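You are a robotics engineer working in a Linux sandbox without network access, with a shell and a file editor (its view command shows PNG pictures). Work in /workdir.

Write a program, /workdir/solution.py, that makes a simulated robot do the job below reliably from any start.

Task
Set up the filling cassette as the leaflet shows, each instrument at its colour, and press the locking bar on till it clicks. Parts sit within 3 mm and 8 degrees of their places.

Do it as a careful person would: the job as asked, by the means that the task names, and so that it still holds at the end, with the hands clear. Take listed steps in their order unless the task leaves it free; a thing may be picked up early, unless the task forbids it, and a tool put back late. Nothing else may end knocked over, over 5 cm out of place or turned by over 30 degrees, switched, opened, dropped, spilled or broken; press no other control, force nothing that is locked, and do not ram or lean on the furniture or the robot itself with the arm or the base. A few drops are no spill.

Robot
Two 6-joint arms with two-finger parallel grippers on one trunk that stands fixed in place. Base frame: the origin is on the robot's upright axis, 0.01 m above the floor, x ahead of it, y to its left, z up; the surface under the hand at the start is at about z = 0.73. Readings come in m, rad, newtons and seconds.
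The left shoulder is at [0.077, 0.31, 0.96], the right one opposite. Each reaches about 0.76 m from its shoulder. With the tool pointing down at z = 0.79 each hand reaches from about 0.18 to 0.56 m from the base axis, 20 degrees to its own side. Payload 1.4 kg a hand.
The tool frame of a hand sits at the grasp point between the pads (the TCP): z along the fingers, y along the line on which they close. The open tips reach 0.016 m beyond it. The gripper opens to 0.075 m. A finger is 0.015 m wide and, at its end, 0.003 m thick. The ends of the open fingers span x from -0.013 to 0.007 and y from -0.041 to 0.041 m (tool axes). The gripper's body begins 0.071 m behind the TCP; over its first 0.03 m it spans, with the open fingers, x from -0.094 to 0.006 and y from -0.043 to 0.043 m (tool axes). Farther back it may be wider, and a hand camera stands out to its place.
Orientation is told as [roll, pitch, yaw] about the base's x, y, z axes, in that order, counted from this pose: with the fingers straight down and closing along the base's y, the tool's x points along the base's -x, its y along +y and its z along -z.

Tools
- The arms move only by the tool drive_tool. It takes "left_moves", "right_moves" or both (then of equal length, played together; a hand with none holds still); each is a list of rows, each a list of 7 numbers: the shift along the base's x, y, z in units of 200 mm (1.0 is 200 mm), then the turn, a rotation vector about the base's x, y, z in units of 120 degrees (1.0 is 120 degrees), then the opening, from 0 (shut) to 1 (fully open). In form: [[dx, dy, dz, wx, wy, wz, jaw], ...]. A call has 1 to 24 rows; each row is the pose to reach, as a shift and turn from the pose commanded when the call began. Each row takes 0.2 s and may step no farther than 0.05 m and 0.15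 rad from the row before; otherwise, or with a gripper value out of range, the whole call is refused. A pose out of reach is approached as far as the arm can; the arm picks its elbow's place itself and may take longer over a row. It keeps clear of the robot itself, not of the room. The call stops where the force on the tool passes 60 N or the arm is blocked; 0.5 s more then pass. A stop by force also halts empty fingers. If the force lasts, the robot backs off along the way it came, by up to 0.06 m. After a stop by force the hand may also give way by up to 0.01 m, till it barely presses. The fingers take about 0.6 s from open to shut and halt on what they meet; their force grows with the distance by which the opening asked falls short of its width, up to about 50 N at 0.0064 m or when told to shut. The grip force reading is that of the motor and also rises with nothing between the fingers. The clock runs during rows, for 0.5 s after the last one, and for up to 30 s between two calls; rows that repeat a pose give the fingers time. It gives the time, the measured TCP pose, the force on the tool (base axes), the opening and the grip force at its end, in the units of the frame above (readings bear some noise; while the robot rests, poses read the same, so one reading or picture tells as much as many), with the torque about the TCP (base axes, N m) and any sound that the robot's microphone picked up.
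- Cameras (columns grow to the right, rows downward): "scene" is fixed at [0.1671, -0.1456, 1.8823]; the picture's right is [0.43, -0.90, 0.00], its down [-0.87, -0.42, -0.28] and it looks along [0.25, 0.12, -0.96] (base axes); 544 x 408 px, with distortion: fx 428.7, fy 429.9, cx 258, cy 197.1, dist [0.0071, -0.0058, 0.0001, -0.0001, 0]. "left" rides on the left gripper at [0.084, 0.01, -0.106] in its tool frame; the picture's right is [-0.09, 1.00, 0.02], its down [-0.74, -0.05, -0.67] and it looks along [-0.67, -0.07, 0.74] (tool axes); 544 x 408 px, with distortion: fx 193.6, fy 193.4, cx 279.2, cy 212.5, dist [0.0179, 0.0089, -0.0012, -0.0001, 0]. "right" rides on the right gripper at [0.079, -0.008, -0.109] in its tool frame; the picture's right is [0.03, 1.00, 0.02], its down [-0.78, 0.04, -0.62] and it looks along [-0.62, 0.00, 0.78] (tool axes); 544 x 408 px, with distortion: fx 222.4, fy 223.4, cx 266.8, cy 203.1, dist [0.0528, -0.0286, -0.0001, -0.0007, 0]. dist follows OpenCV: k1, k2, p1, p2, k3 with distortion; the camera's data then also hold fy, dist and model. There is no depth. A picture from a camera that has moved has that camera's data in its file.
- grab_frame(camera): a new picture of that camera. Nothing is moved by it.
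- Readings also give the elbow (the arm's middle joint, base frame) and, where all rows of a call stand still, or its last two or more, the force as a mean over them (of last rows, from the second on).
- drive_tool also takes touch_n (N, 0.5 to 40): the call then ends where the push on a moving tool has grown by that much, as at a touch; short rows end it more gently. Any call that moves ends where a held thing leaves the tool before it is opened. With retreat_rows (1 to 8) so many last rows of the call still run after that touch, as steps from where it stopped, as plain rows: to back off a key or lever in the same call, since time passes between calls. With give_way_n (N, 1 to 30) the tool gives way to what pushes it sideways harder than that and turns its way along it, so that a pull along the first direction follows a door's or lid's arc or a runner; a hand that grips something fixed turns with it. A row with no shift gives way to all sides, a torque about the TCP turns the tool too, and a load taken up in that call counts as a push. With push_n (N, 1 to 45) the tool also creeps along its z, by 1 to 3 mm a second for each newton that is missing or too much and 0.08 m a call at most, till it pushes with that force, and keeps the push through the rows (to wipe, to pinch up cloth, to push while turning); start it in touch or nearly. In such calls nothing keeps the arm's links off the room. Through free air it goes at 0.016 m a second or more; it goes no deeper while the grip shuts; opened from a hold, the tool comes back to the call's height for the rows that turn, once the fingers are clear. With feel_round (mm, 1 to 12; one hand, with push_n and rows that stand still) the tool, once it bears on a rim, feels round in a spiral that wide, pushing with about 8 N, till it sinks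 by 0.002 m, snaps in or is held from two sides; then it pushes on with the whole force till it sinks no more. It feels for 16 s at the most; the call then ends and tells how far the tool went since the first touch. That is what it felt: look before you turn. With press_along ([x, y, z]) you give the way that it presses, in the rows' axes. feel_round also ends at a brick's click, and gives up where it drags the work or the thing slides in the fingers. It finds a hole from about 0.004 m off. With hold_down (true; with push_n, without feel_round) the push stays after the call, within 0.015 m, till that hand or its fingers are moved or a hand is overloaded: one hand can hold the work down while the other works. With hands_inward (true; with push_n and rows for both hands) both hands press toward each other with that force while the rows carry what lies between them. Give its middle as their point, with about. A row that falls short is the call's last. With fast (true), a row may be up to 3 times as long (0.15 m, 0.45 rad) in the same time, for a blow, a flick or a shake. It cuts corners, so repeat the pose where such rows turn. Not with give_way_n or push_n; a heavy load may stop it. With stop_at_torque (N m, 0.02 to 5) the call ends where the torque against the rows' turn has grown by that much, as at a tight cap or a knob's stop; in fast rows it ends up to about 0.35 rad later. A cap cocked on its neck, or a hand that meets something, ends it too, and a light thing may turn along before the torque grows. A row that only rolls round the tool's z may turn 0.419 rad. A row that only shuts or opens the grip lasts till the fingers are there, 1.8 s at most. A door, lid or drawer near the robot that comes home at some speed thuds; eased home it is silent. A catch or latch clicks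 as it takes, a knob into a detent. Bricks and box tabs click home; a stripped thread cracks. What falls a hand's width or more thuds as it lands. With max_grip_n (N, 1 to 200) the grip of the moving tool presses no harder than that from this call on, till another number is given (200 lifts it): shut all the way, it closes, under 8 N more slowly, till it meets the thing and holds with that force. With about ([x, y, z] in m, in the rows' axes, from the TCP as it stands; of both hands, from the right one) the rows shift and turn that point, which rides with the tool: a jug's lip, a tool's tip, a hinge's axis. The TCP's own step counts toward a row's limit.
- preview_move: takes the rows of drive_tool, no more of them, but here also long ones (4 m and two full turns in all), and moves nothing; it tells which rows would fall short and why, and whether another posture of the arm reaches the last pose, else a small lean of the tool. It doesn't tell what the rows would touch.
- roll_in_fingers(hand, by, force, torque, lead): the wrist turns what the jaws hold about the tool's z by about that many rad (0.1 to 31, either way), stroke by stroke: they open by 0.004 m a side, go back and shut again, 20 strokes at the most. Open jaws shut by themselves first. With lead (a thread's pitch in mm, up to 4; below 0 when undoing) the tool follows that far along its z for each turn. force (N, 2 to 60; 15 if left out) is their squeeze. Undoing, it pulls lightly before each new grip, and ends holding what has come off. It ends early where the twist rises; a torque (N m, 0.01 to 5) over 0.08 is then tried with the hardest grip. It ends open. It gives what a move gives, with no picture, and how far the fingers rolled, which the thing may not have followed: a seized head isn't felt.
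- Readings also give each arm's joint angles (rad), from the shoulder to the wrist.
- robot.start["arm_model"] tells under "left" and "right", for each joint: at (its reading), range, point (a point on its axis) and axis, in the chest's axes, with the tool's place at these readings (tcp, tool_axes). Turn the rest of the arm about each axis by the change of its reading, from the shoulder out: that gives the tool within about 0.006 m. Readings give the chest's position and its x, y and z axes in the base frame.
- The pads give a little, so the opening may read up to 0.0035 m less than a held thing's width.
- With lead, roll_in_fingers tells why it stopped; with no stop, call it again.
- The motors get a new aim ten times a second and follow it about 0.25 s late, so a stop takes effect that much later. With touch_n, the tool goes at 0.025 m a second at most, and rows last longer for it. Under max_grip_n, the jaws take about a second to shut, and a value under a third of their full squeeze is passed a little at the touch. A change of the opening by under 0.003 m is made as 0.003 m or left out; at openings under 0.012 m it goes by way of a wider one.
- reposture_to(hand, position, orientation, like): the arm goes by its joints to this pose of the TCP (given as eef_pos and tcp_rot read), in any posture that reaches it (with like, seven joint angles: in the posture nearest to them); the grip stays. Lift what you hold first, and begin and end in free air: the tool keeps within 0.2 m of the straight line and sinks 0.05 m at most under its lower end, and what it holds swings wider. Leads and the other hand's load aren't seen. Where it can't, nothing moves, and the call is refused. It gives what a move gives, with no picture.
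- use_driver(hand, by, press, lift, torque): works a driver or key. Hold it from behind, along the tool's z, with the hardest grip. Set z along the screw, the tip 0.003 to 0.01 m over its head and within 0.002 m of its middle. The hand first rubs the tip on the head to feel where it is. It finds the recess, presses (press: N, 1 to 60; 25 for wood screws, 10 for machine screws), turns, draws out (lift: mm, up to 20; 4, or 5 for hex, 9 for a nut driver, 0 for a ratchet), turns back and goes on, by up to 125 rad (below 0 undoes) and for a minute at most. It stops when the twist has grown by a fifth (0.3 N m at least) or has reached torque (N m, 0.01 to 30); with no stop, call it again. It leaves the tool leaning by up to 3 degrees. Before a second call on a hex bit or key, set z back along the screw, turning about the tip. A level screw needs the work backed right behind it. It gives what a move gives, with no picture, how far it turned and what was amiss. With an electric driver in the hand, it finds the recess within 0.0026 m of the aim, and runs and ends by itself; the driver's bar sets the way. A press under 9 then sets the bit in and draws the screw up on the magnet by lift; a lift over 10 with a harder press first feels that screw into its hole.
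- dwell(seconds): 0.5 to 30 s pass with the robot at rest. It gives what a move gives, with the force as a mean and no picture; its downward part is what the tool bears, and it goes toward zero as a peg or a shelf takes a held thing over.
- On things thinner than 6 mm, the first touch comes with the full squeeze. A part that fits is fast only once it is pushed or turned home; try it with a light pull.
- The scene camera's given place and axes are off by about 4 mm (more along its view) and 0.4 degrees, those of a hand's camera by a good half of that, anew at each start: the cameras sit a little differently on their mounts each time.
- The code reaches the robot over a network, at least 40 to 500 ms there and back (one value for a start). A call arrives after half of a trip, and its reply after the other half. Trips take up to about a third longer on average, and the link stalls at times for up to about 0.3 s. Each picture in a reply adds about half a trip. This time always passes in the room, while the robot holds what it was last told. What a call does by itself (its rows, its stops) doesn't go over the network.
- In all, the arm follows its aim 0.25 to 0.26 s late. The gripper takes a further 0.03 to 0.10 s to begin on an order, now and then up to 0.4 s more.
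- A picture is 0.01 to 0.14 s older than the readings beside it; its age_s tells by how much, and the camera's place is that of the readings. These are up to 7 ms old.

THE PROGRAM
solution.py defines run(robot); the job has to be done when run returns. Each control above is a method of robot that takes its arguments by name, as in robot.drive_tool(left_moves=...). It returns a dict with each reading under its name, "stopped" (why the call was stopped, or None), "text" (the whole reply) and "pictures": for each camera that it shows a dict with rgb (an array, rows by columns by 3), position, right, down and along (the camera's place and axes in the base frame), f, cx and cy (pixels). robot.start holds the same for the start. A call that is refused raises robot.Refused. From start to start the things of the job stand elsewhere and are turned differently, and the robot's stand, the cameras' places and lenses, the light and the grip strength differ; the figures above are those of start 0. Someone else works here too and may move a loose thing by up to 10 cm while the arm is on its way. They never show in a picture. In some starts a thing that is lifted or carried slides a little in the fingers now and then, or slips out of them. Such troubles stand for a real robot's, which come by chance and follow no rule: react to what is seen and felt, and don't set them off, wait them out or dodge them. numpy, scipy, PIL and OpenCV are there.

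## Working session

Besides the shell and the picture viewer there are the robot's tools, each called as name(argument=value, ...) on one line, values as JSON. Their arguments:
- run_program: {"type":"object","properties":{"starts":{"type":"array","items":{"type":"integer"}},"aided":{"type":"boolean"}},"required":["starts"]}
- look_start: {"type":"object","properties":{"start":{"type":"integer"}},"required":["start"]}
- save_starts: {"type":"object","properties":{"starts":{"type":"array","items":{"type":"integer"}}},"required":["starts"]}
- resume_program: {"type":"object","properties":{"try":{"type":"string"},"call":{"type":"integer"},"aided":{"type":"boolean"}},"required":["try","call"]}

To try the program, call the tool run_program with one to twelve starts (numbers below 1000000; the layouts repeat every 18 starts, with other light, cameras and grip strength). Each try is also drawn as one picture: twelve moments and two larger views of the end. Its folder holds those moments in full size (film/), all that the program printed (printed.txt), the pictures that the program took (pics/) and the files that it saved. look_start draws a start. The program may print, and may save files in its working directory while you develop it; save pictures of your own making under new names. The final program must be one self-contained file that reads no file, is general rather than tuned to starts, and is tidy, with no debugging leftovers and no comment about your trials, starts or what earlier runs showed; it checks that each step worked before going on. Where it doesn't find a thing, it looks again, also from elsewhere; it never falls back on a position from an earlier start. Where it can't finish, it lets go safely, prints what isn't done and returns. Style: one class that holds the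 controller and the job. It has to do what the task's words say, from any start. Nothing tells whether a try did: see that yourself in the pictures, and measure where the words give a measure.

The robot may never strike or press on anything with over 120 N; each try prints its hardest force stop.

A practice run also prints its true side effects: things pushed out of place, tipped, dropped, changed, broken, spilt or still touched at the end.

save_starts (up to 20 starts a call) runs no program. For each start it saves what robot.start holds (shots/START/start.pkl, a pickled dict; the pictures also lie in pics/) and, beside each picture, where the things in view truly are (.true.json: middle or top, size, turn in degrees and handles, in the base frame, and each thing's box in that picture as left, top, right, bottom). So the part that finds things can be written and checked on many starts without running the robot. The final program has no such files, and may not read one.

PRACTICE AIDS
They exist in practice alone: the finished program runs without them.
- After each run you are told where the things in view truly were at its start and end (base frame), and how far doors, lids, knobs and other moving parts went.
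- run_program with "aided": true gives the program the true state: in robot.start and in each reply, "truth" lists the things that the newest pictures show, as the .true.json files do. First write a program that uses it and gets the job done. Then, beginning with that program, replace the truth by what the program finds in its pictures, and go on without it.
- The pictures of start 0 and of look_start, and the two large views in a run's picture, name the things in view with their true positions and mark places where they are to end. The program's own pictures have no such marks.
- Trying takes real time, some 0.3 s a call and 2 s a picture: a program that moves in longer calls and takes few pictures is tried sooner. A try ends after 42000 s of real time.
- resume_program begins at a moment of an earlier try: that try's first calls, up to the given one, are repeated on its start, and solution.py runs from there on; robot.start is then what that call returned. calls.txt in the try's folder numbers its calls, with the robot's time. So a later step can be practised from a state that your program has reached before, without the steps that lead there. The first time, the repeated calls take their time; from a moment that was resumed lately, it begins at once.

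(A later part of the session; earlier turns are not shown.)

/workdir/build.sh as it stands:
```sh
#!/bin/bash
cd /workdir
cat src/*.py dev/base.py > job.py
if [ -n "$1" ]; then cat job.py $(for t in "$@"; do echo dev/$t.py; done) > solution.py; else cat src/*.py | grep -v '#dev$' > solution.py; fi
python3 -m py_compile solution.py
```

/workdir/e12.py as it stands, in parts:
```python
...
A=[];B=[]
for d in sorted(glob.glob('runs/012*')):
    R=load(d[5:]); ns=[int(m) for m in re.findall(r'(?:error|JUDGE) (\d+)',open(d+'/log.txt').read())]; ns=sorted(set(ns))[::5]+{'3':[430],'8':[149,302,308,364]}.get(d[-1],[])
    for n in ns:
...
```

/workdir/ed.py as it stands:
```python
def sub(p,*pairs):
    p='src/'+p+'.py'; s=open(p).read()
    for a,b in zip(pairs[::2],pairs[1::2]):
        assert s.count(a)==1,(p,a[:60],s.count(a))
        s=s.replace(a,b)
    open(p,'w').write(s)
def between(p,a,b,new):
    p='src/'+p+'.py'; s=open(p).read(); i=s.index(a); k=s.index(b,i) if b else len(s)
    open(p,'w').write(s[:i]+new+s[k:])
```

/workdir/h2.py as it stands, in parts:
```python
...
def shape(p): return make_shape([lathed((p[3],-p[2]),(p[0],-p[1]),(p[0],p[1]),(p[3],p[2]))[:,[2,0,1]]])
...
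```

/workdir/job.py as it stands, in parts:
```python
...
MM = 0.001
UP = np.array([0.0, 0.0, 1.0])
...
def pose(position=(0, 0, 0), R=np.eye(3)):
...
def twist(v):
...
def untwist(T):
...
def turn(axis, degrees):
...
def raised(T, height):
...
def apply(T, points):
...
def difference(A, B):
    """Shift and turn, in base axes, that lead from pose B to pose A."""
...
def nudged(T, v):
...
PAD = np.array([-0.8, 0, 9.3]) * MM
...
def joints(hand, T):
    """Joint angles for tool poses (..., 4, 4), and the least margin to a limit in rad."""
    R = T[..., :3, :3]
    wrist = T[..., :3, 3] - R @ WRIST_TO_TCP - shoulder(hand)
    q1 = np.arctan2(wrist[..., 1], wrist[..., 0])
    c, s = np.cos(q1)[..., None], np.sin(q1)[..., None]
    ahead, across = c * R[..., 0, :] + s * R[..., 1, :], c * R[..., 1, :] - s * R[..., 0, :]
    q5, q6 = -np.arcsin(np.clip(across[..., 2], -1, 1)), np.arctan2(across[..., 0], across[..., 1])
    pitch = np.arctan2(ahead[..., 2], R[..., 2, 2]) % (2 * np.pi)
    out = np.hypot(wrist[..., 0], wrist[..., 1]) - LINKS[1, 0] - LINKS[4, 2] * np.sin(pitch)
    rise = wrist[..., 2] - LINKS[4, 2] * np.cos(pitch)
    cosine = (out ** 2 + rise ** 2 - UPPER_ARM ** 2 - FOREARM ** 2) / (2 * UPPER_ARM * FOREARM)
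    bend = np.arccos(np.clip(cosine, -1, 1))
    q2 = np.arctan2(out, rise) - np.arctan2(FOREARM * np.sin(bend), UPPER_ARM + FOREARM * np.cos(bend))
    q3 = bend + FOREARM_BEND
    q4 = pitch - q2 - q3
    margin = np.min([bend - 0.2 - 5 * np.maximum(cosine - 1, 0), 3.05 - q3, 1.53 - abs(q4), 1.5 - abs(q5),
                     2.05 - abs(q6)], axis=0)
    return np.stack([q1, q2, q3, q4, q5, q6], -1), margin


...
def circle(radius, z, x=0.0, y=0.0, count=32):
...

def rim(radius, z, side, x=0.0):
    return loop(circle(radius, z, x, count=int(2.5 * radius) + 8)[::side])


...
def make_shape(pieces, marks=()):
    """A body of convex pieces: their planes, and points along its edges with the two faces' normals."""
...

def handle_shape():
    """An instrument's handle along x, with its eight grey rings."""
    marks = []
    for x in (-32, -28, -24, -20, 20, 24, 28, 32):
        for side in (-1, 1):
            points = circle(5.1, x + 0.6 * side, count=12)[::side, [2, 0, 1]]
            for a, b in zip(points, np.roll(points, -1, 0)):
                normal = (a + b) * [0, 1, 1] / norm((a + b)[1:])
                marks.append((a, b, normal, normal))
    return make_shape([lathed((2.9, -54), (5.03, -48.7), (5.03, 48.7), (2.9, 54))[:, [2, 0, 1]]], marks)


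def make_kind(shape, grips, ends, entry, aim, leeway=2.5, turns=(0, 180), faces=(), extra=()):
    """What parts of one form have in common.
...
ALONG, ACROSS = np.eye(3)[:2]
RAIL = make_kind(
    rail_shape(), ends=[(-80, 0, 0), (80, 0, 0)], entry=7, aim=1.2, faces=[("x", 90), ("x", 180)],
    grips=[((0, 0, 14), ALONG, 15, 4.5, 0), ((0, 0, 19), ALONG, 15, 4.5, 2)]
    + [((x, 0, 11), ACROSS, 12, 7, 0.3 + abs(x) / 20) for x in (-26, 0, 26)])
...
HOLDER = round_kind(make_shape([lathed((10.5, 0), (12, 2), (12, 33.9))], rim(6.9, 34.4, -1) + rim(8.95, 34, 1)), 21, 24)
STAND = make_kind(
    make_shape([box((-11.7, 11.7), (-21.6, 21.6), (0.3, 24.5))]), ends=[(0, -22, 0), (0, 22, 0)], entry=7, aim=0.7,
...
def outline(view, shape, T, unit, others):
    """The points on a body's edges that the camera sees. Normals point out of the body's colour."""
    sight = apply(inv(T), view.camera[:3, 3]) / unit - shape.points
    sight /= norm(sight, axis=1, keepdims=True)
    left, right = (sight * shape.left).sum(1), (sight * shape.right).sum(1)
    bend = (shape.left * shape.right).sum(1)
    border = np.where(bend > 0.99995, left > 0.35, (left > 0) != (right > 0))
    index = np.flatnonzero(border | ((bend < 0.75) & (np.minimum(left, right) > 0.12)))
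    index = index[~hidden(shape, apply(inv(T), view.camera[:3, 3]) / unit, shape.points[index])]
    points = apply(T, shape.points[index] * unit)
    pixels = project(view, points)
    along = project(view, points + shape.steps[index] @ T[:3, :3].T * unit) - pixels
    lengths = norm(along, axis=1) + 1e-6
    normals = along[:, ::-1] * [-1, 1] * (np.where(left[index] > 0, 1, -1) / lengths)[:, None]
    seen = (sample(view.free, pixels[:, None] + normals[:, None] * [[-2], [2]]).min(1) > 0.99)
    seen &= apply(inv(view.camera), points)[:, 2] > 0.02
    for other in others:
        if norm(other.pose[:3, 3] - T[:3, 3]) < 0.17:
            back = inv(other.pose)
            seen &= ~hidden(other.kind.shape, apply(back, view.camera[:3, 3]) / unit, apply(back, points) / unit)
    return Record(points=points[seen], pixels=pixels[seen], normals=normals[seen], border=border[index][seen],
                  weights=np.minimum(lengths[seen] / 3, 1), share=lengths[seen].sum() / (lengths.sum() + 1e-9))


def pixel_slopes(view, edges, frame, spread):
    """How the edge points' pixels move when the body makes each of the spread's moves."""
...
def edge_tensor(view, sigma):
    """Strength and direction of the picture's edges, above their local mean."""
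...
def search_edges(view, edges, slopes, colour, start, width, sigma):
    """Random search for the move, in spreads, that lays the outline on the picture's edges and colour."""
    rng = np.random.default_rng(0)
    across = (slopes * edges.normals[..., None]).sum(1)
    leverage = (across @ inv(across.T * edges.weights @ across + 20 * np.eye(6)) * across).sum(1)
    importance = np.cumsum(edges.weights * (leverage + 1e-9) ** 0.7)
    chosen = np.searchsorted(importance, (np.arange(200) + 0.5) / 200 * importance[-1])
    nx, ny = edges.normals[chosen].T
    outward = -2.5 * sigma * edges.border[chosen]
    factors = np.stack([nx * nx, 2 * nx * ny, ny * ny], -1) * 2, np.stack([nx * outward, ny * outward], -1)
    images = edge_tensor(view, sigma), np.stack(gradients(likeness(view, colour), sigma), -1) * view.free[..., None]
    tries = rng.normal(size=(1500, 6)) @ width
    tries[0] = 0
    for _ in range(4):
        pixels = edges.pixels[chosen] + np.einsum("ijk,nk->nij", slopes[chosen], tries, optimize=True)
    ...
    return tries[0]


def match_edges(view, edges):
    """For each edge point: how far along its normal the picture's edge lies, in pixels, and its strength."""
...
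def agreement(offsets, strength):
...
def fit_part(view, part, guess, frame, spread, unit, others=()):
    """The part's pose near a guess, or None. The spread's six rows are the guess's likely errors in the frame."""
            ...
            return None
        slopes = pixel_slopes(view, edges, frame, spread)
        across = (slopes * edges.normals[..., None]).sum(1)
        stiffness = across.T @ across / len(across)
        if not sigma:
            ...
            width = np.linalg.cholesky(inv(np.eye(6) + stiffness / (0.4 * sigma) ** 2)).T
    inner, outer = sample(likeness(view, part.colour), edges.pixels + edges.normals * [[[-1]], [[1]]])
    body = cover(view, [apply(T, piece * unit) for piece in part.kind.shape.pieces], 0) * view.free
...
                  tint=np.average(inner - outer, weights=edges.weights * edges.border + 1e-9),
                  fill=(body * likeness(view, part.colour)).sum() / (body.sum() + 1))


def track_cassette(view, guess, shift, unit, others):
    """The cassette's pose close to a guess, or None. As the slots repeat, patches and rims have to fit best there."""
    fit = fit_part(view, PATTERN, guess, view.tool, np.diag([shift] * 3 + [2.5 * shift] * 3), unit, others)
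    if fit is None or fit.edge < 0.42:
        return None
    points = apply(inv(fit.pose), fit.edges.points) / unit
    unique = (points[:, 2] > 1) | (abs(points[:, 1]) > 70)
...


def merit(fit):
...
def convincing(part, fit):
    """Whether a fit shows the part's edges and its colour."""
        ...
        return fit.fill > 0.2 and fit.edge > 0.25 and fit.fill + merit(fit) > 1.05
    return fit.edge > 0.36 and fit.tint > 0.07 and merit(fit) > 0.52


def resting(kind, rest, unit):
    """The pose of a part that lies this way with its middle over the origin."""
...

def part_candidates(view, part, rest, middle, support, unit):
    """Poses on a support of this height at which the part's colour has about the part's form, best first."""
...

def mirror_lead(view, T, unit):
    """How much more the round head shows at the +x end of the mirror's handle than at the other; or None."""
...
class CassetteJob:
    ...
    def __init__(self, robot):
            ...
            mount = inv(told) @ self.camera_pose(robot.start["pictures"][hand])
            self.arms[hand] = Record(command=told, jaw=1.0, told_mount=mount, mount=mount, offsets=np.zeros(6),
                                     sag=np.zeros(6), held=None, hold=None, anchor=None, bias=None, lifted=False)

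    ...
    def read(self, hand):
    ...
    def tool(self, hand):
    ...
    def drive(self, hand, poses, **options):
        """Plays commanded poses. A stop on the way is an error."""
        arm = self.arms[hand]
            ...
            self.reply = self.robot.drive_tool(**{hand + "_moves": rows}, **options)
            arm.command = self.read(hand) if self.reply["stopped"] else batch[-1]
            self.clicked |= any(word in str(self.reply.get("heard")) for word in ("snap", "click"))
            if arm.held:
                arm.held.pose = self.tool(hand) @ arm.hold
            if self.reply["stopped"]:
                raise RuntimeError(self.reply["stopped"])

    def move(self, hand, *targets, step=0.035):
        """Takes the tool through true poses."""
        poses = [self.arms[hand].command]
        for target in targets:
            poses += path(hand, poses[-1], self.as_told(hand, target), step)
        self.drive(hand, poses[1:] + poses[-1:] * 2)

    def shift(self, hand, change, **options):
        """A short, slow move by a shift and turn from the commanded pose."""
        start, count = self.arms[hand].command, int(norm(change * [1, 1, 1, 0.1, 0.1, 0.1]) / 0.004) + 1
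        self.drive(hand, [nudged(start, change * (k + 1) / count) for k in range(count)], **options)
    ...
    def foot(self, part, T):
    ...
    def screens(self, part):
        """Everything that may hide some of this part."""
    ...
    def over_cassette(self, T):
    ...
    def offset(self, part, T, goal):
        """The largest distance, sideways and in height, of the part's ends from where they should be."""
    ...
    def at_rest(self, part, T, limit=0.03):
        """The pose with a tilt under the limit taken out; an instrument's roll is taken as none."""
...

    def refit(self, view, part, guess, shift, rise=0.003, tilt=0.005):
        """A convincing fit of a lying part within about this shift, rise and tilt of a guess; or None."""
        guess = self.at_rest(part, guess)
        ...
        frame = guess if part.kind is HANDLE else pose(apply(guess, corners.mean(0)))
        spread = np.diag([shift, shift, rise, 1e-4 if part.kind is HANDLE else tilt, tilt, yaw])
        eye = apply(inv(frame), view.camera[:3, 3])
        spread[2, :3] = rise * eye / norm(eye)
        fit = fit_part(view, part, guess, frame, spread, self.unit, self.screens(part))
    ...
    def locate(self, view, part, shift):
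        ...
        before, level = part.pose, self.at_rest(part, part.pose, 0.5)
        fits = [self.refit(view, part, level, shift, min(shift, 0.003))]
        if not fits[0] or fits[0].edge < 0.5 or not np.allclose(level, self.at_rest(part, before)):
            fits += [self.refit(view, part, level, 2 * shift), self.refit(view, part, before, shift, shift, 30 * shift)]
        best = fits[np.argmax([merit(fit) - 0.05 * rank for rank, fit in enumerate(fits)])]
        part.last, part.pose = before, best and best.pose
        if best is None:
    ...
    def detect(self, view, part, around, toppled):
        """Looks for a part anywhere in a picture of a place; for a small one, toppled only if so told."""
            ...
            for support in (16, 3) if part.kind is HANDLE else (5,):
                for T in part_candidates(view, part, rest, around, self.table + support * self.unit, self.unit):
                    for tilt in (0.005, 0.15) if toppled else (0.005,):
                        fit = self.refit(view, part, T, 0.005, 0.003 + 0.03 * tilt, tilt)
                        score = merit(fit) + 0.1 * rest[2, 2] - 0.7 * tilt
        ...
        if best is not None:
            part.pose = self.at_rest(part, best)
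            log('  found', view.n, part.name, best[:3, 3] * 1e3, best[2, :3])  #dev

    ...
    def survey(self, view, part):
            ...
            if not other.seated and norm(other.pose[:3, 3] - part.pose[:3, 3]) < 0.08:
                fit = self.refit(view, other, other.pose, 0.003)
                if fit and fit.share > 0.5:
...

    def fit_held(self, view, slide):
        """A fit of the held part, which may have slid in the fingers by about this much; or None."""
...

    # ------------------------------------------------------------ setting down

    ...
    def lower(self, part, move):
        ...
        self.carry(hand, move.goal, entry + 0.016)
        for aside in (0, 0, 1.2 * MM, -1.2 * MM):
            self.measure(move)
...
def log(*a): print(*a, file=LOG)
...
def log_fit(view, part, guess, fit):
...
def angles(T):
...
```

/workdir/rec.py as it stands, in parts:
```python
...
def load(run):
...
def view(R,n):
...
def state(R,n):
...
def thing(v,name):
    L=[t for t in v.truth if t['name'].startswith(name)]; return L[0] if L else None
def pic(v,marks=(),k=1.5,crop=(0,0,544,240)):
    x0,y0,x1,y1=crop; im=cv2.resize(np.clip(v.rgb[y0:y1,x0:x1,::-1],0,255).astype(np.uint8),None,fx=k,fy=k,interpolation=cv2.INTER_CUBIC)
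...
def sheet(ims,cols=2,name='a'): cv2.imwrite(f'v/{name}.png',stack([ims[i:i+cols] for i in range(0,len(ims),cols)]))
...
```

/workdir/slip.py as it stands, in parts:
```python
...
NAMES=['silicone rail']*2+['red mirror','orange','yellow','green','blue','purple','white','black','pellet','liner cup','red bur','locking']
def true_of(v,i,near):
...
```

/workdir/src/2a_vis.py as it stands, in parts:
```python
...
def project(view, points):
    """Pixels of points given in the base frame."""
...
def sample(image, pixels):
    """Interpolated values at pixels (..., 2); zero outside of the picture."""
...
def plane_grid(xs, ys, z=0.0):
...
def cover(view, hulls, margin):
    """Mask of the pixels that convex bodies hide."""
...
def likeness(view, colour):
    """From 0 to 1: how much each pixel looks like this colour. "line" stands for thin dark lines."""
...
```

```bash
cd /workdir && python3 - <<'E'
from ed import *
s=open('dev/base.py').read()
s=s.replace("else None\ndef log","else None if os.environ.get('V') else open(os.devnull, 'w')\ndef log")
open('dev/base.py','w').write(s)
sub('1b_shapes','''def handle_shape():
    """An instrument's handle along x, with its eight grey rings."""
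    marks = []
    for x in (-32, -28, -24, -20, 20, 24, 28, 32):
        for side in (-1, 1):
            points = circle(5.1, x + 0.6 * side, count=12)[::side, [2, 0, 1]]
            for a, b in zip(points, np.roll(points, -1, 0)):
                normal = (a + b) * [0, 1, 1] / norm((a + b)[1:])
                marks.append((a, b, normal, normal))
''','''def handle_shape():
    """An instrument's handle along x, with its eight grey rings."""
    marks = [edge for x in (-32, -28, -24, -20, 20, 24, 28, 32) for side in (-1, 1)
             for edge in hoop(circle(5.1, x + 0.6 * side, count=12)[::side, [2, 0, 1]])]
''','''def rim(radius''','''def hoop(points):
    """Edges of a line round a cylinder's wall."""
    pairs = [(a, b, a + b - 2 * points.mean(0)) for a, b in zip(points, np.roll(points, -1, 0))]
    return [(a, b, out / norm(out), out / norm(out)) for a, b, out in pairs]


def rim(radius''','''STAND = make_kind(''','''PLAIN_WALL = make_shape([], [edge for z in range(9, 29, 3) for edge in hoop(circle(12, z, count=24))])
STAND = make_kind(''')
sub('2b_parts','''border=border[index][seen],
                  weights=''','''border=border[index][seen],
                  drawn=bend[index][seen] > 0.99995, weights=''',''', share=lengths[seen]''',''',
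                  share=lengths[seen]''',
'''        slopes = pixel_slopes(view, edges, frame, spread)
''','''        edges.tinted = edges.drawn if part.kind is HOLDER else edges.border
        slopes = pixel_slopes(view, edges, frame, spread)
''','outward = -2.5 * sigma * edges.border[chosen]','outward = -2.5 * sigma * edges.tinted[chosen]')
between('2b_parts','    inner, outer = sample(','def track_cassette','''    inner, outer = sample(likeness(view, part.colour), edges.pixels + edges.normals * [[[-1]], [[1]]])
    if part.kind is HOLDER:
        wall = outline(view, PLAIN_WALL, T, unit, others)
        fill = 1 - (wall.weights @ match_edges(view, wall)[1] + 1) / (wall.weights.sum() + 8)
        tint = np.average((inner - outer) * edges.tinted, weights=edges.weights) / 2 + fill - 0.8
    else:
        body = cover(view, [apply(T, piece * unit) for piece in part.kind.shape.pieces], 0) * view.free
        fill = (body * likeness(view, part.colour)).sum() / (body.sum() + 1)
        tint = np.average(inner - outer, weights=edges.weights * edges.tinted + 1e-9)
    return Record(pose=frame @ twist(total @ spread) @ inv(frame) @ guess, edges=edges, share=edges.share,
                  edge=np.average(agreement(offsets, strength), weights=edges.weights), tint=tint, fill=fill)


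''')
E
./build.sh full; cat > e14.py <<'E'
# holder in hand: tight and loose fits from the anchor at the grip
from rec import *
np.set_printoptions(precision=2)
for d in sorted(glob.glob('runs/012*')):
    R=load(d[5:]); ns=sorted(R.shots); S=[R.shots[n] for n in ns]
    k=next(k for k in range(len(S)) if S[k].held and S[k].held[0]==10); out=d[-1]
    j,v=state(R,ns[k-2]); p=j.parts[10]; f=j.refit(v,p,p.pose,.0015,.004); out+=' hover %.2f %.2f %.2f'%(f.edge,f.tint,f.fill) if f else ' NONE'
    hold=S[k].held[1]
    for n in ns[k-1:k+2]:
        v=view(R,n); g=v.tool@hold; out+=' |'
        for slide in (.0007,.003,.009):
            f=fit_part(v,p,g,v.tool@pose(PAD),np.diag([slide, 0.3 * min(slide, 0.002), slide, 0.01, 25 * slide, 0.01]),R.unit,j.screens(p))
            e=max(j.offset(p,f.pose,g))*1e3
            if slide<.001 or e>1.5: out+=' %.0fmm %.2f %.2f %.2f;'%(e,f.edge,f.tint,f.fill)
    print(out.replace('0.','.'))
E
python3 e14.py
```

```text
0 hover .62 .21 .90 | 3mm .78 .09 .89; 2mm .82 .10 .90; 2mm .82 .09 .89; | 2mm .53 .10 .90; 2mm .65 .08 .88; 7mm .33 .09 .89; | 3mm .60 .08 .88; 3mm .62 .07 .87; 7mm .77 .07 .87;
1 hover .62 .28 .93 | 0mm .57 .20 .91; | 0mm .46 .19 .90; | 0mm .57 .18 .89;
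2 hover .57 .20 .92 | 0mm .50 .19 .92; | 0mm .51 .16 .90; 11mm .47 -.02 .78; | 0mm .52 .13 .87; 2mm .57 .13 .87; 3mm .58 .13 .87;
3 hover .48 .22 .91 | 0mm .31 .16 .92; 3mm .35 .13 .90; 3mm .37 .14 .90; | 1mm .43 .18 .94; | 1mm .49 .17 .92; 2mm .56 .17 .92; 2mm .57 .18 .92;
4 hover .57 .23 .95 | 0mm .67 .15 .95; | 0mm .66 .15 .95; 6mm .67 .15 .95; | 0mm .72 .15 .95; 15mm .32 .09 .89;
5 hover .62 .24 .90 | 1mm .49 .18 .91; 2mm .54 .18 .90; 3mm .45 .24 .94; | 1mm .51 .18 .93; 2mm .58 .14 .90; 3mm .57 .14 .90; | 1mm .59 .18 .92; 2mm .66 .17 .91; 2mm .67 .17 .91;
6 hover .63 .24 .92 | 0mm .56 .19 .88; 4mm .54 .13 .89; | 0mm .62 .23 .89; 3mm .63 .21 .88; 2mm .66 .08 .88; | 0mm .68 .21 .88; 2mm .71 .20 .87; 11mm .67 .07 .77;
7 hover .60 .24 .92 | 0mm .53 .17 .90; 5mm .54 .20 .87; 5mm .56 .20 .87; | 1mm .43 .12 .89; 2mm .49 .11 .88; 6mm .54 .14 .87; | 1mm .55 .10 .88; 2mm .61 .09 .86; 2mm .61 .08 .86;
8 hover .44 .23 .92 | 1mm .29 .12 .88; 2mm .38 .11 .89; 6mm .37 .13 .91; | 1mm .37 .12 .86; 2mm .43 .12 .87; 25mm .35 -.37 .44; | 1mm .44 .09 .83; 2mm .52 .10 .84; 3mm .52 .10 .84;
9 hover .63 .18 .85 | 0mm .60 .16 .84; | 0mm .58 .15 .83; 2mm .59 .13 .82; | 0mm .67 .13 .82;
```

```bash
cd /workdir && cat > e15.py <<'E'
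from rec import *
ims=[]
for s in (0,5,7,3):
    R=load('012_start%d'%s); ns=sorted(R.shots); S=[R.shots[n] for n in ns]
    k=next(k for k in range(len(S)) if S[k].held and S[k].held[0]==10)
    j,v=state(R,ns[k-2]); p=j.parts[10]; hold=S[k].held[1]
    print(s,angles(S[k].tool),R.unit*1e3,[(thing(S[q],'pellet')['tilt'],thing(S[q],'pellet')['size']) for q in (k-1,k+1)])
    for n in (ns[k-1],ns[k+1]):
        v=view(R,n); g=v.tool@hold; slide=.003
        f=fit_part(v,p,g,v.tool@pose(PAD),np.diag([slide, 0.3 * min(slide, 0.002), slide, 0.01, 25 * slide, 0.01]),R.unit,j.screens(p))
        print('  ',untwist(inv(v.tool@pose(PAD))@f.pose@inv(g)@v.tool@pose(PAD))*1e3, 'tilt',np.degrees(np.arccos([g[2,2],f.pose[2,2]])))
        e=outline(v,p.kind.shape,g,R.unit,()); x,y=project(v,apply(g,[0,0,.02])).astype(int); W=34
        ims.append(pic(v,[(e.pixels,(0,0,255)),(f.edges.pixels,(0,255,0))],5,(x-W,y-W-6,x+W,y+W+6)))
sheet(ims,4)
E
python3 e15.py
```

```text
0 yaw 51 pitch 35 roll 1 1.0367353383391404 [(0, [0.025, 0.025, 0.036]), (0, [0.025, 0.025, 0.036])]
   [-2.9 -0.3 -1.   1.4 -3.1 -0.9] tilt [0.2 0.2]
   [-2.8 -0.1 -1.5  1.4 59.2 -1.1] tilt [0.5 3.5]
5 yaw 62 pitch 6 roll 1 1.0324833399962128 [(0, [0.025, 0.025, 0.036]), (1, [0.025, 0.025, 0.036])]
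   [ 1.4 -0.2 -1.8  1.8 -3.8 -0.3] tilt [1.4 1.2]
   [ 1.5 -0.4 -2.4  7.1 -8.1 -1. ] tilt [0.4 0.4]
7 yaw 61 pitch 6 roll 0 0.9774395122065395 [(0, [0.023, 0.023, 0.034]), (1, [0.023, 0.023, 0.034])]
   [  3.7  -0.   -4.9   4.6 -92.2  -0.1] tilt [1.5 3.8]
   [ 1.  -0.1 -1.9  0.9 19.9 -0.1] tilt [0.4 1.4]
3 yaw 44 pitch 5 roll 0 1.0566997795431012 [(0, [0.025, 0.025, 0.037]), (0, [0.025, 0.025, 0.037])]
   [ 1.4 -0.  -1.9  3.1 53.4 -0.4] tilt [0.1 3.2]
   [ 1.8 -0.2 -2.1  4.   8.2 -0.5] tilt [0.2 0.4]
```

View /workdir/v/a.png

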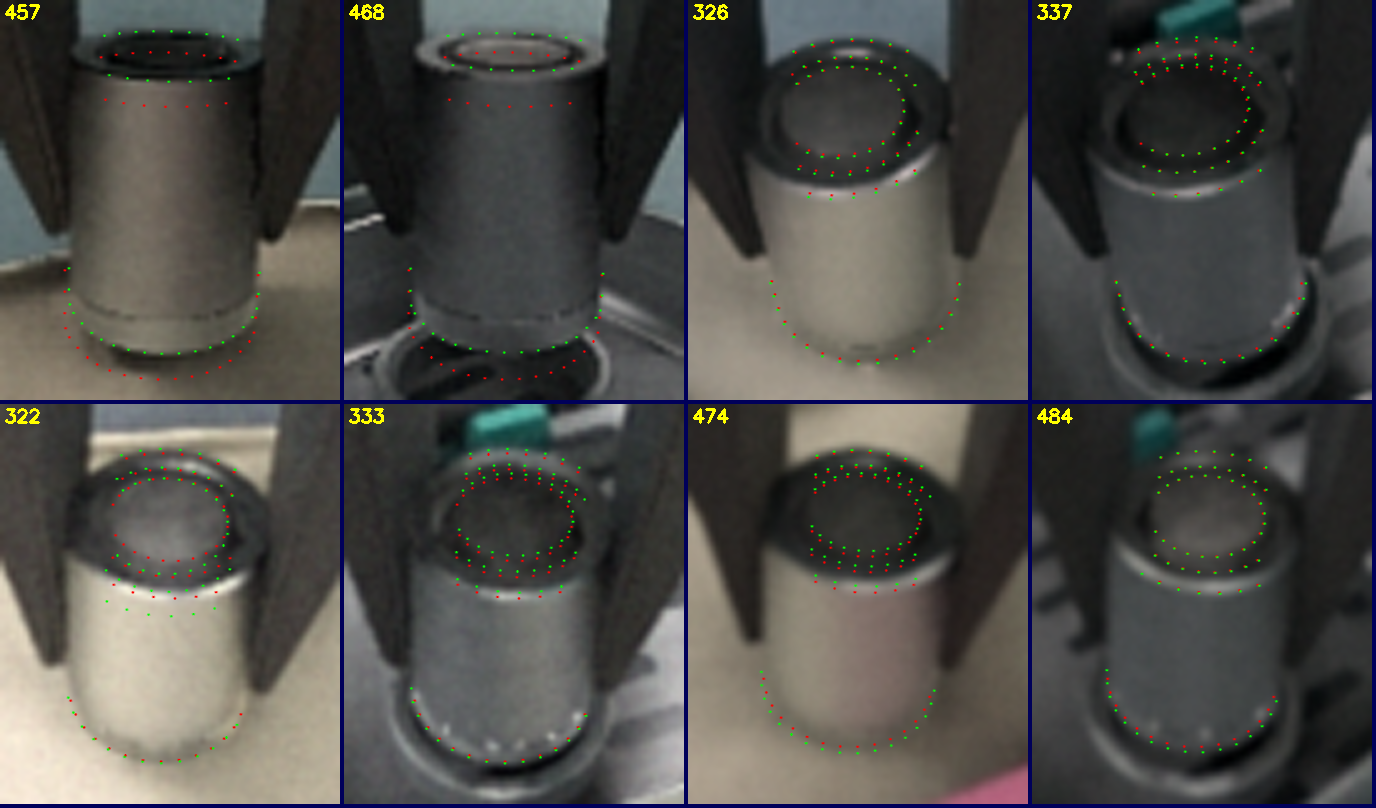

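```bash
cd /workdir && cat > e16.py <<'E'
# height error (estimate - truth) of the held small parts: old hold, new pre-grasp chain, free in-hand fit
from slip import *
for i in (10,11,12,13,0):
  rows=[]
  for d in sorted(glob.glob('runs/01[12]*')):
    R=load(d[5:]); ns=sorted(R.shots); S=[R.shots[n] for n in ns]
    k=next((k for k in range(len(S)-3) if S[k].held and S[k].held[0]==i and S[k+2].held),None)
    if k is None: continue
    j,v1=state(R,ns[k-3]); v2=view(R,ns[k-2]); p=j.parts[i]; g=p.pose
    if g is None or g[2,2]<.9: continue
    for v,sh,r in ((v1,.004,.008),(v2,.0015,.004)):
        f=j.refit(v,p,g,sh,r); g=f.pose if f else g
    hold=inv(S[k-1].tool)@g; row=[]
    for q in (k,k+1):
        v=view(R,ns[q]); C=S[q+1].cassette; a,c=true_of(v,i,v.tool[:3,3]),thing(v,'fill')
        if not a or not c: continue
        mid=(p.kind.shape.corners[:,2].max())/2*R.unit if i!=12 else 0
        true=(a['centre'][2]-mid if i!=12 else a['foot_top_z'][0])-c['foot_top_z'][0]-6*R.unit
        T=v.tool@hold
        for sl in (.003,.003):
            f=fit_part(v,p,T,v.tool@pose(PAD),np.diag([sl,.0006,sl,.01,.02,.01]),R.unit,j.screens(p)); T=f.pose
        row.append([((inv(C)@X)[2,3]-true)*1e3 for X in (v.tool@S[k].held[1],v.tool@hold,T)])
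    if row: rows.append(np.mean(row,0))
  print(NAMES[i],len(rows),np.mean(rows,0),np.std(rows,0)); print(np.array(rows).T)
E
python3 e16.py
```

```text
pellet 12 [-1.5 -1.9  0.2] [0.9 1.3 1.1]
[[-1.8 -1.1 -3.5 -1.1 -0.5 -2.9 -1.2 -2.  -0.5 -2.2 -0.8 -0.5]
 [-0.6 -0.7 -3.4 -1.4  0.2 -4.  -0.8 -1.4 -3.5 -2.7 -1.7 -3. ]
 [-0.5  0.7 -1.2  0.6  1.1 -2.  -0.7  0.7  1.5  0.1  1.7  0.8]]
liner cup 6 [-2.8 -2.6 -1. ] [1.3 2.  1.7]
[[-3.6 -2.  -4.2 -2.6 -4.1 -0.5]
 [-3.4 -2.6 -4.6 -2.5 -4.2  1.5]
 [ 0.  -1.2 -3.2 -0.8 -2.7  1.9]]
red bur 6 [-0.7 -0.5 -0.1] [1.6 1.9 0.7]
[[-1.5  1.1 -2.3 -1.3 -2.   1.9]
 [-1.7  2.3 -2.  -1.5 -2.   2.1]
 [-0.5  0.4 -1.2  0.1 -0.3  1. ]]
locking 6 [-0.6 -0.6 -0.4] [0.5 0.4 0.4]
[[-0.9 -0.4 -0.2 -0.4  0.  -1.5]
 [-1.  -0.8 -0.5 -0.4  0.2 -1.2]
 [-0.9 -0.4 -0.4 -0.5  0.3 -0.7]]
silicone rail 13 [-0.1 -0.  -4. ] [0.5 0.5 1.7]
[[-0.7  0.1 -0.1 -0.6  0.6 -0.  -0.5  0.2  0.1  0.2 -1.   0.5 -0.4]
 [-0.4  0.5 -0.1 -1.   0.4  0.  -0.2 -0.1  0.5  0.  -0.3  0.7 -0.6]
 [-3.  -5.5 -2.8 -6.3 -2.4 -5.2 -5.3 -4.3 -5.4 -1.1 -1.3 -6.  -3. ]]
```

```bash
cd /workdir && python3 - <<'E'
s=open('e16.py').read()
s=s.replace("    hold=inv(S[k-1].tool)@g; row=[]","""    hold=inv(S[k-1].tool)@g; row=[]; v=view(R,ns[k-1]); T=g
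    for sl in (.003,.0015):
        f=fit_part(v,p,T,v.tool@pose(PAD),np.diag([sl,.001,sl,.01,.015,.01]),R.unit,j.screens(p)); T=f.pose
    hold=inv(v.tool)@T""").replace("for sl in (.003,.003):","for sl in (.0015,):").replace("(10,11,12,13,0)","(10,11,12)")
open('e17.py','w').write(s)
E
python3 e17.py
```

```text
pellet 12 [-1.5 -0.6 -0.4] [0.9 1.4 1.5]
[[-1.8 -1.1 -3.5 -1.1 -0.5 -2.9 -1.2 -2.  -0.5 -2.2 -0.8 -0.5]
 [ 0.3  0.9 -1.   0.3  0.6 -0.5 -1.3 -0.2 -0.5 -0.6 -4.8 -0.3]
 [-0.2  0.7 -1.2  0.5  0.7 -0.8 -0.8  0.3  0.4 -0.1 -4.9  0.2]]
liner cup 6 [-2.8 -1.1 -0.4] [1.3 1.4 1.3]
[[-3.6 -2.  -4.2 -2.6 -4.1 -0.5]
 [-0.4 -1.1 -2.6 -1.9 -2.   1.5]
 [ 0.3 -0.8 -1.8 -1.  -1.3  2. ]]
red bur 6 [-0.7 -0.4 -0.3] [1.6 1.5 1. ]
[[-1.5  1.1 -2.3 -1.3 -2.   1.9]
 [-0.7  1.2 -2.  -1.3 -1.6  1.9]
 [-0.5  1.2 -1.7 -0.6 -0.9  0.9]]
```

```bash
cd /workdir && python3 - <<'E'
from ed import *
sub('1a_geo','''    margin = np.min([bend - 0.2 - 5 * np.maximum(cosine - 1, 0), 3.05 - q3, 1.53 - abs(q4), 1.5 - abs(q5),
                     2.05 - abs(q6)], axis=0)''','''    margin = np.min([1.5 * bend - 0.51 - 5 * np.maximum(cosine - 1, 0), 3.05 - q3, 1.53 - abs(q4), 1.5 - abs(q5),
                     2.05 - abs(q6)], axis=0)''')
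sub('3a_job','''Record(command=told, jaw=1.0, told_mount=mount, mount=mount, offsets=np.zeros(6),
                                     sag=np.zeros(6), held=None, hold=None, anchor=None, bias=None, lifted=False)''',
'''Record(command=told, doubt=0.0, jaw=1.0, told_mount=mount, mount=mount,
                                     offsets=np.zeros(6), sag=np.zeros(6),
                                     held=None, hold=None, anchor=None, bias=None, lifted=False)''',
'''        """Plays commanded poses. A stop on the way is an error."""''','''        """Plays commanded poses. A stop on the way is an error; the command is then about where the tool is."""''',
'''            arm.command = self.read(hand) if self.reply["stopped"] else batch[-1]
''','''            trouble = self.reply["stopped"] or "out of reach" in self.reply["text"] and "a pose is out of reach"
            arm.command, arm.doubt = (self.read(hand), 1.0) if trouble else (batch[-1], arm.doubt)
''','''            if self.reply["stopped"]:
                raise RuntimeError(self.reply["stopped"])
''','''            if trouble:
                raise RuntimeError(trouble)
''','''        """Takes the tool through true poses."""
        poses = [self.arms[hand].command]
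''','''        """Takes the tool through true poses. A command in doubt is averaged from where such moves end."""
        arm = self.arms[hand]
        poses = [arm.command]
''','''        self.drive(hand, poses[1:] + poses[-1:] * 2)
''','''        self.drive(hand, poses[1:] + poses[-1:] * 2)
        lag = difference(self.read(hand), arm.command)
        arm.doubt = 1.0 if norm(lag * [1, 1, 1, 0.15, 0.15, 0.15]) > 0.009 else arm.doubt
        arm.command, arm.doubt = nudged(arm.command, arm.doubt * lag), arm.doubt / (1 + arm.doubt)
''')
between('2b_parts','def part_candidates','def mirror_lead','''def colour_peaks(view, part, lying, middle, unit):
    """Scored poses around a place on a support at which the part's colour has about the part's form."""
    cell, corners = 0.002, apply(lying, part.kind.shape.corners * unit)
    grid = plane_grid(*[np.arange(-110, 111) * cell] * 2) + middle
    image = sample(likeness(view, part.colour) * view.free, project(view, grid + UP * 0.6 * corners[:, 2].max()))
    size = int(abs(corners).max() / cell) + 12
    for yaw in range(0, 180, 3 if size > 35 else 15):
        kernel = np.zeros((2 * size + 1,) * 2, np.float32)
        points = apply(turn("z", yaw), corners)[:, :2] / cell + size
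        cv2.fillConvexPoly(kernel, cv2.convexHull(np.round(points * 8).astype(np.int32)), 1, shift=3)
        around = cv2.dilate(kernel, np.ones((7, 7))) - kernel
        score = cv2.filter2D(image, -1, kernel / kernel.sum() - 0.8 * around / around.sum(), borderType=cv2.BORDER_CONSTANT)
        for v, u in np.argwhere((score == cv2.dilate(score, np.ones((9, 9)))) & (score > max(0.13, score.max() / 2))):
            yield score[v, u], pose(grid[v, u]) @ turn("z", yaw) @ lying


def edge_peaks(view, part, lying, middle, unit):
    """The same for bare steel, which shows by edges on its outline and by none across its wall."""
    shifts = plane_grid(*[np.arange(-10, 10) * 0.002] * 2).reshape(-1, 1, 3)
    for tile in plane_grid(*[np.arange(-3, 4) * 0.04] * 2).reshape(-1, 3):
        for yaw in range(0, 1 if lying[2, 2] > 0.9 else 360, 18):
            T = pose(middle + tile) @ turn("z", yaw) @ lying
            responses = []
            for shape in (part.kind.shape, PLAIN_WALL):
                edges = outline(view, shape, T, unit, ())
                (nx, ny), weights = edges.normals[::2].T, edges.weights[::2]
                tensor = sample(edge_tensor(view, 1.5), project(view, edges.points[::2] + shifts))
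                response = (tensor * np.c_[nx * nx - ny * ny / 2, 3 * nx * ny, ny * ny - nx * nx / 2]).sum(-1)
                responses.append(np.tanh(10 * np.maximum(response, 0)) @ weights / (weights.sum() + 5))
            score = responses[0] - responses[1]
            if score.max() > 0.2:
                yield score.max(), pose(shifts[score.argmax(), 0]) @ T


def part_candidates(view, part, rest, middle, unit):
    """A few different poses at which a part may lie in this way around a place on a support, best first."""
    lying, kept = resting(part.kind, rest, unit), []
    reach = abs(part.kind.shape.corners).max(0) * unit * 0.5 + 0.008
    peaks = (edge_peaks if part.kind is HOLDER else colour_peaks)(view, part, lying, middle, unit)
    for _, T in sorted(peaks, key=lambda peak: -peak[0]):
        if len(kept) < 4 and not any((abs((inv(other) @ T)[:3, 3]) < reach).all() for other in kept):
            kept.append(T)
    return kept if rest[2, 2] > 0.9 else kept + [T @ inv(lying) @ turn("z", 180) @ lying for T in kept]


''')
sub('2b_parts','''    return fit.edge > 0.36 and fit.tint > 0.07 and merit(fit) > 0.52
''','''    if part.kind is HOLDER:
        return fit.edge > 0.28 and fit.fill > 0.78 and merit(fit) > 0.42
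    return fit.edge > 0.36 and fit.tint > 0.07 and merit(fit) > 0.52
''')
sub('3b_job','part_candidates(view, part, rest, around, self.table + support * self.unit, self.unit)','part_candidates(view, part, rest, np.r_[around, self.table + support * self.unit], self.unit)',
'fit = self.refit(view, part, T, 0.005, 0.003 + 0.03 * tilt, tilt)','fit = self.refit(view, part, T, 0.004, 0.004 + 0.03 * tilt, tilt)',
'"""A convincing fit of a lying part within about this shift, rise and tilt of a guess; or None."""','"""A convincing fit of a lying part within about this shift, depth and tilt of a guess; or None."""',
'guess, shift, rise=0.003, tilt=0.005)','guess, shift, depth, tilt=0.005)','np.diag([shift, shift, rise, 1e-4','np.diag([shift, shift, 0, 1e-4','spread[2, :3] = rise * eye','spread[2, :3] = depth * eye',
'''        fits = [self.refit(view, part, level, shift, min(shift, 0.003))]
''','''        depth = 0.0015 + 1.5 * shift
        fits = [self.refit(view, part, level, shift, depth)]
''','''            fits += [self.refit(view, part, level, 2 * shift), self.refit(view, part, before, shift, shift, 30 * shift)]
''','''            fits += [self.refit(view, part, level, 2 * shift, depth),
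                     self.refit(view, part, before, shift, depth, 30 * shift)]
''','part.last, part.pose = before, best and best.pose','part.last, part.pose = before, best and self.grounded(part, best.pose)',
'self.refit(view, other, other.pose, 0.003)','self.refit(view, other, other.pose, 0.003, 0.005)',
'part.pose = self.at_rest(part, best)\n','part.pose = self.grounded(part, self.at_rest(part, best))\n',
'''    def refit(self''','''    def grounded(self, part, T):
        """The pose, raised so that the part does not reach into the cassette's floor."""
        return raised(T, max(-self.foot(part, inv(self.cassette) @ T), 0)) if self.over_cassette(T) else T

    def refit(self''')
between('3c_job','    def fit_held','    # ------------------------------------------------------------ setting down','''    def fit_held(self, view, slide, pivot):
        """A fit of the held part, which may have slid and turned in the fingers by about this much; or None."""
        arm = self.arms[view.name]
        part, guess = arm.held, view.tool @ arm.anchor
        spread = np.diag([slide, 0.3 * min(slide, 0.002), slide, 0.01, pivot, 0.01])
        fit = fit_part(view, part, guess, view.tool @ pose(PAD), spread, self.unit, self.screens(part))
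        log_fit(view, part, guess, fit)  #dev
        return fit if convincing(part, fit) else None

    def take_hold(self, view, part, grip):
        """Notes how a part sits in the fingers. A rail shrinks in the grip, so its distance stays as it was."""
        arm = self.arms[view.name]
        hold = inv(view.tool) @ part.pose
        hold = pose(-ACROSS * apply(hold @ grip, PAD)[1]) @ hold
        arm.held, arm.anchor, arm.lifted = part, hold, False
        for slide in (0.003 if part.kind is RAIL else 0.002, 0.001):
            fit = self.fit_held(view, slide, 0.05 if part.kind is RAIL else 0.017)
            arm.anchor = inv(view.tool) @ fit.pose if fit else arm.anchor
        sight = (PAD - arm.mount[:3, 3]) / norm(PAD - arm.mount[:3, 3]) * (part.kind is RAIL)
        arm.bias = pose(sight * (sight @ (apply(hold @ grip, PAD) - apply(arm.anchor @ grip, PAD))))
        arm.hold = arm.bias @ arm.anchor

    def sight_held(self, view):
        """Measures how the part sits in the fingers now. It counts as slid only where that fits clearly better."""
        arm = self.arms[view.name]
        best = self.fit_held(view, 0.0008, 0.017)
        for slide in (0.003, 0.009):
            fit = self.fit_held(view, slide, 25 * slide)
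            if merit(fit) > max(merit(best) + 0.1, 0.65) and (not best or fit.edge > best.edge + 0.05):
                best, arm.anchor = fit, inv(view.tool) @ fit.pose
                log('   SLID', view.n)  #dev
        arm.hold = arm.bias @ (inv(view.tool) @ best.pose if best else arm.anchor)
        arm.held.pose = view.tool @ arm.hold

''')
sub('3c_job','for aside in (0, 0, 1.2 * MM, -1.2 * MM):','for aside in np.array([0, 0, 1.3, -1.3, 2.6, -2.6]) * MM:')
E
./build.sh full; grep -h -A2 "   after" runs/012*/log.txt | cut -c1-120; cat > e18.py <<'E'
# holder detection on search views, against the truth
from slip import *
import re
for d in sorted(glob.glob('runs/'+sys.argv[1]+'*')):
    R=load(d[5:]); L=open(d+'/log.txt').read().split('\n'); out=d[-2:]; c=0; seen=set()
    for i,l in enumerate(L):
        m=re.match(r' search (rail|pellet holder|liner cup|bur stand|locking bar) \[(.*)\]',l)
        f=m and re.match(r'\s+fit (\d+)',L[i+1])
        if not f: continue
        n=int(f[1]); j,v=state(R,n); t=thing(v,'pellet'); p=j.parts[10]; p.pose=None; around=np.array(m[2].split(),float)/1e3
        if not t or (t['tilt']>20)!=(sys.argv[2]=='1') or (key:=(tuple(t['centre']),tuple((around*30).round()))) in seen: continue
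        seen.add(key); c+=1
        if c>5: break
        t0=time.time(); j.detect(v,p,around,sys.argv[2]!='0')
        out+=' | %d d%.0f t%d:'%(n,abs(around-t['centre'][:2]).max()*1e3,t['tilt'])
        if p.pose is None: out+=' none'
        else:
            f=j.refit(v,p,p.pose,.0003,.0003); out+=' err %.0f t%.0f'%(norm(apply(p.pose,[0,0,.017])-t['centre'])*1e3,np.degrees(np.arccos(p.pose[2,2]*.9999999)))+(' %.2f %.2f'%(f.edge,f.tint) if f else '')
    if c: print(out.replace(' 0.',' .'),'%.0fs'%(time.time()-t0),flush=True)
E
python3 e18.py 012 0; python3 e18.py 012 1
```

```text
   after [1.6, 0.7, 5.3] [-1.4 -0.4  1.7 -3.7  2.2  4.3]
   clear [-0.1 -0.3 -3.  -0.5 -1.2 -0. ]
    cassette [ 0.6 -1.   0.1  1.7 -0.6 -3.5]
--
   after [-1.5, -2.2, 4.0] [-1.2 -0.1  0.9 -4.1  0.8 -0.4]
   clear [-1.1  0.3 -3.5  0.8 -1.9  2.2]
    cassette [ 0.7 -0.1  0.4 -0.4 -0.5 -1.4]
--
   after [-2.2, -1.7, 4.3] [-1.6  0.9  0.5  0.1  2.2  3.8]
   clear [-0.7  0.7 -3.8  0.8 -1.4  1.1]
    cassette [-0.1  0.9  0.8 -0.2  0.6  1.5]
--
   after [-8.1, -2.9, 4.6] [-2.2  0.7 -1.2 -5.5  5.7 -1.5]
   clear [-3.1  0.  -8.6 -3.8 10.1  2. ]
    cassette [ 0.1 -0.6 -0.1 -0.1 -0.1 -0.2]
t0 | 37 d144 t0: none | 43 d110 t0: none | 45 d80 t0: err 14 t0 .55 .08 | 522 d123 t0: none | 567 d101 t0: none 0s
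t1 | 37 d87 t0: none | 41 d102 t0: err 12 t0 .65 .31 | 43 d114 t0: none | 521 d10 t0: err 13 t0 .67 .27 | 695 d10 t0: err 10 t0 .61 .29 0s
t2 | 36 d112 t0: none | 42 d85 t0: none | 44 d55 t0: err 30 t0 .58 .18 | 437 d30 t0: err 31 t0 .47 .23 | 504 d22 t0: err 32 t0 .51 .20 0s
t3 | 37 d57 t0: err 10 t0 .55 .27 | 43 d103 t0: none 0s
t4 | 37 d135 t0: err 3 t0 .52 .08 0s
t5 | 36 d103 t0: none | 40 d65 t0: err 11 t0 .60 .26 | 42 d168 t0: none | 46 d234 t0: none 0s
t6 | 37 d83 t0: err 16 t0 .54 .14 0s
t7 | 36 d79 t0: none | 44 d100 t0: err 29 t0 .52 .18 0s
t8 | 36 d82 t0: none | 38 d76 t0: err 23 t0 .32 .14 | 40 d111 t0: err 22 t0 .31 .11 | 50 d74 t0: err 21 t0 .45 .20 | 569 d26 t0: err 21 t0 .44 .20 0s
t9 | 36 d61 t0: err 7 t0 .69 .19 | 44 d53 t0: err 7 t0 .65 .15 | 73 d141 t0: err 6 t0 .65 .11 | 531 d16 t0: err 8 t0 .62 .16 | 707 d17 t0: err 7 t0 .60 .19 0s
t0 | 619 d33 t90: err 48 t0 .35 .20 | 638 d69 t90: err 12 t90 .67 .15 | 674 d71 t90: err 12 t90 .70 .21 | 786 d171 t90: err 221 t90 .52 .11 | 904 d78 t90: err 12 t90 .63 .21 7s
t3 | 555 d2 t70: err 27 t14 | 559 d100 t70: err 112 t85 .58 .01 | 561 d134 t70: err 266 t6 .29 .14 | 565 d274 t70: err 302 t0 .31 .19 | 569 d314 t70: err 402 t90 .44 .07 7s
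t5 | 359 d2 t69: err 26 t0 .32 .16 | 363 d131 t69: err 62 t6 .45 .08 | 365 d210 t69: err 325 t90 .54 .07 | 367 d230 t69: err 271 t0 .35 .13 | 407 d206 t69: err 255 t175 .48 .02 6s
t7 | 379 d47 t90: err 61 t0 .39 .13 | 381 d28 t90: err 31 t6 .37 .14 | 383 d116 t90: err 241 t90 | 388 d206 t90: err 212 t0 .36 .10 | 393 d72 t90: err 24 t90 .43 .07 7s
```

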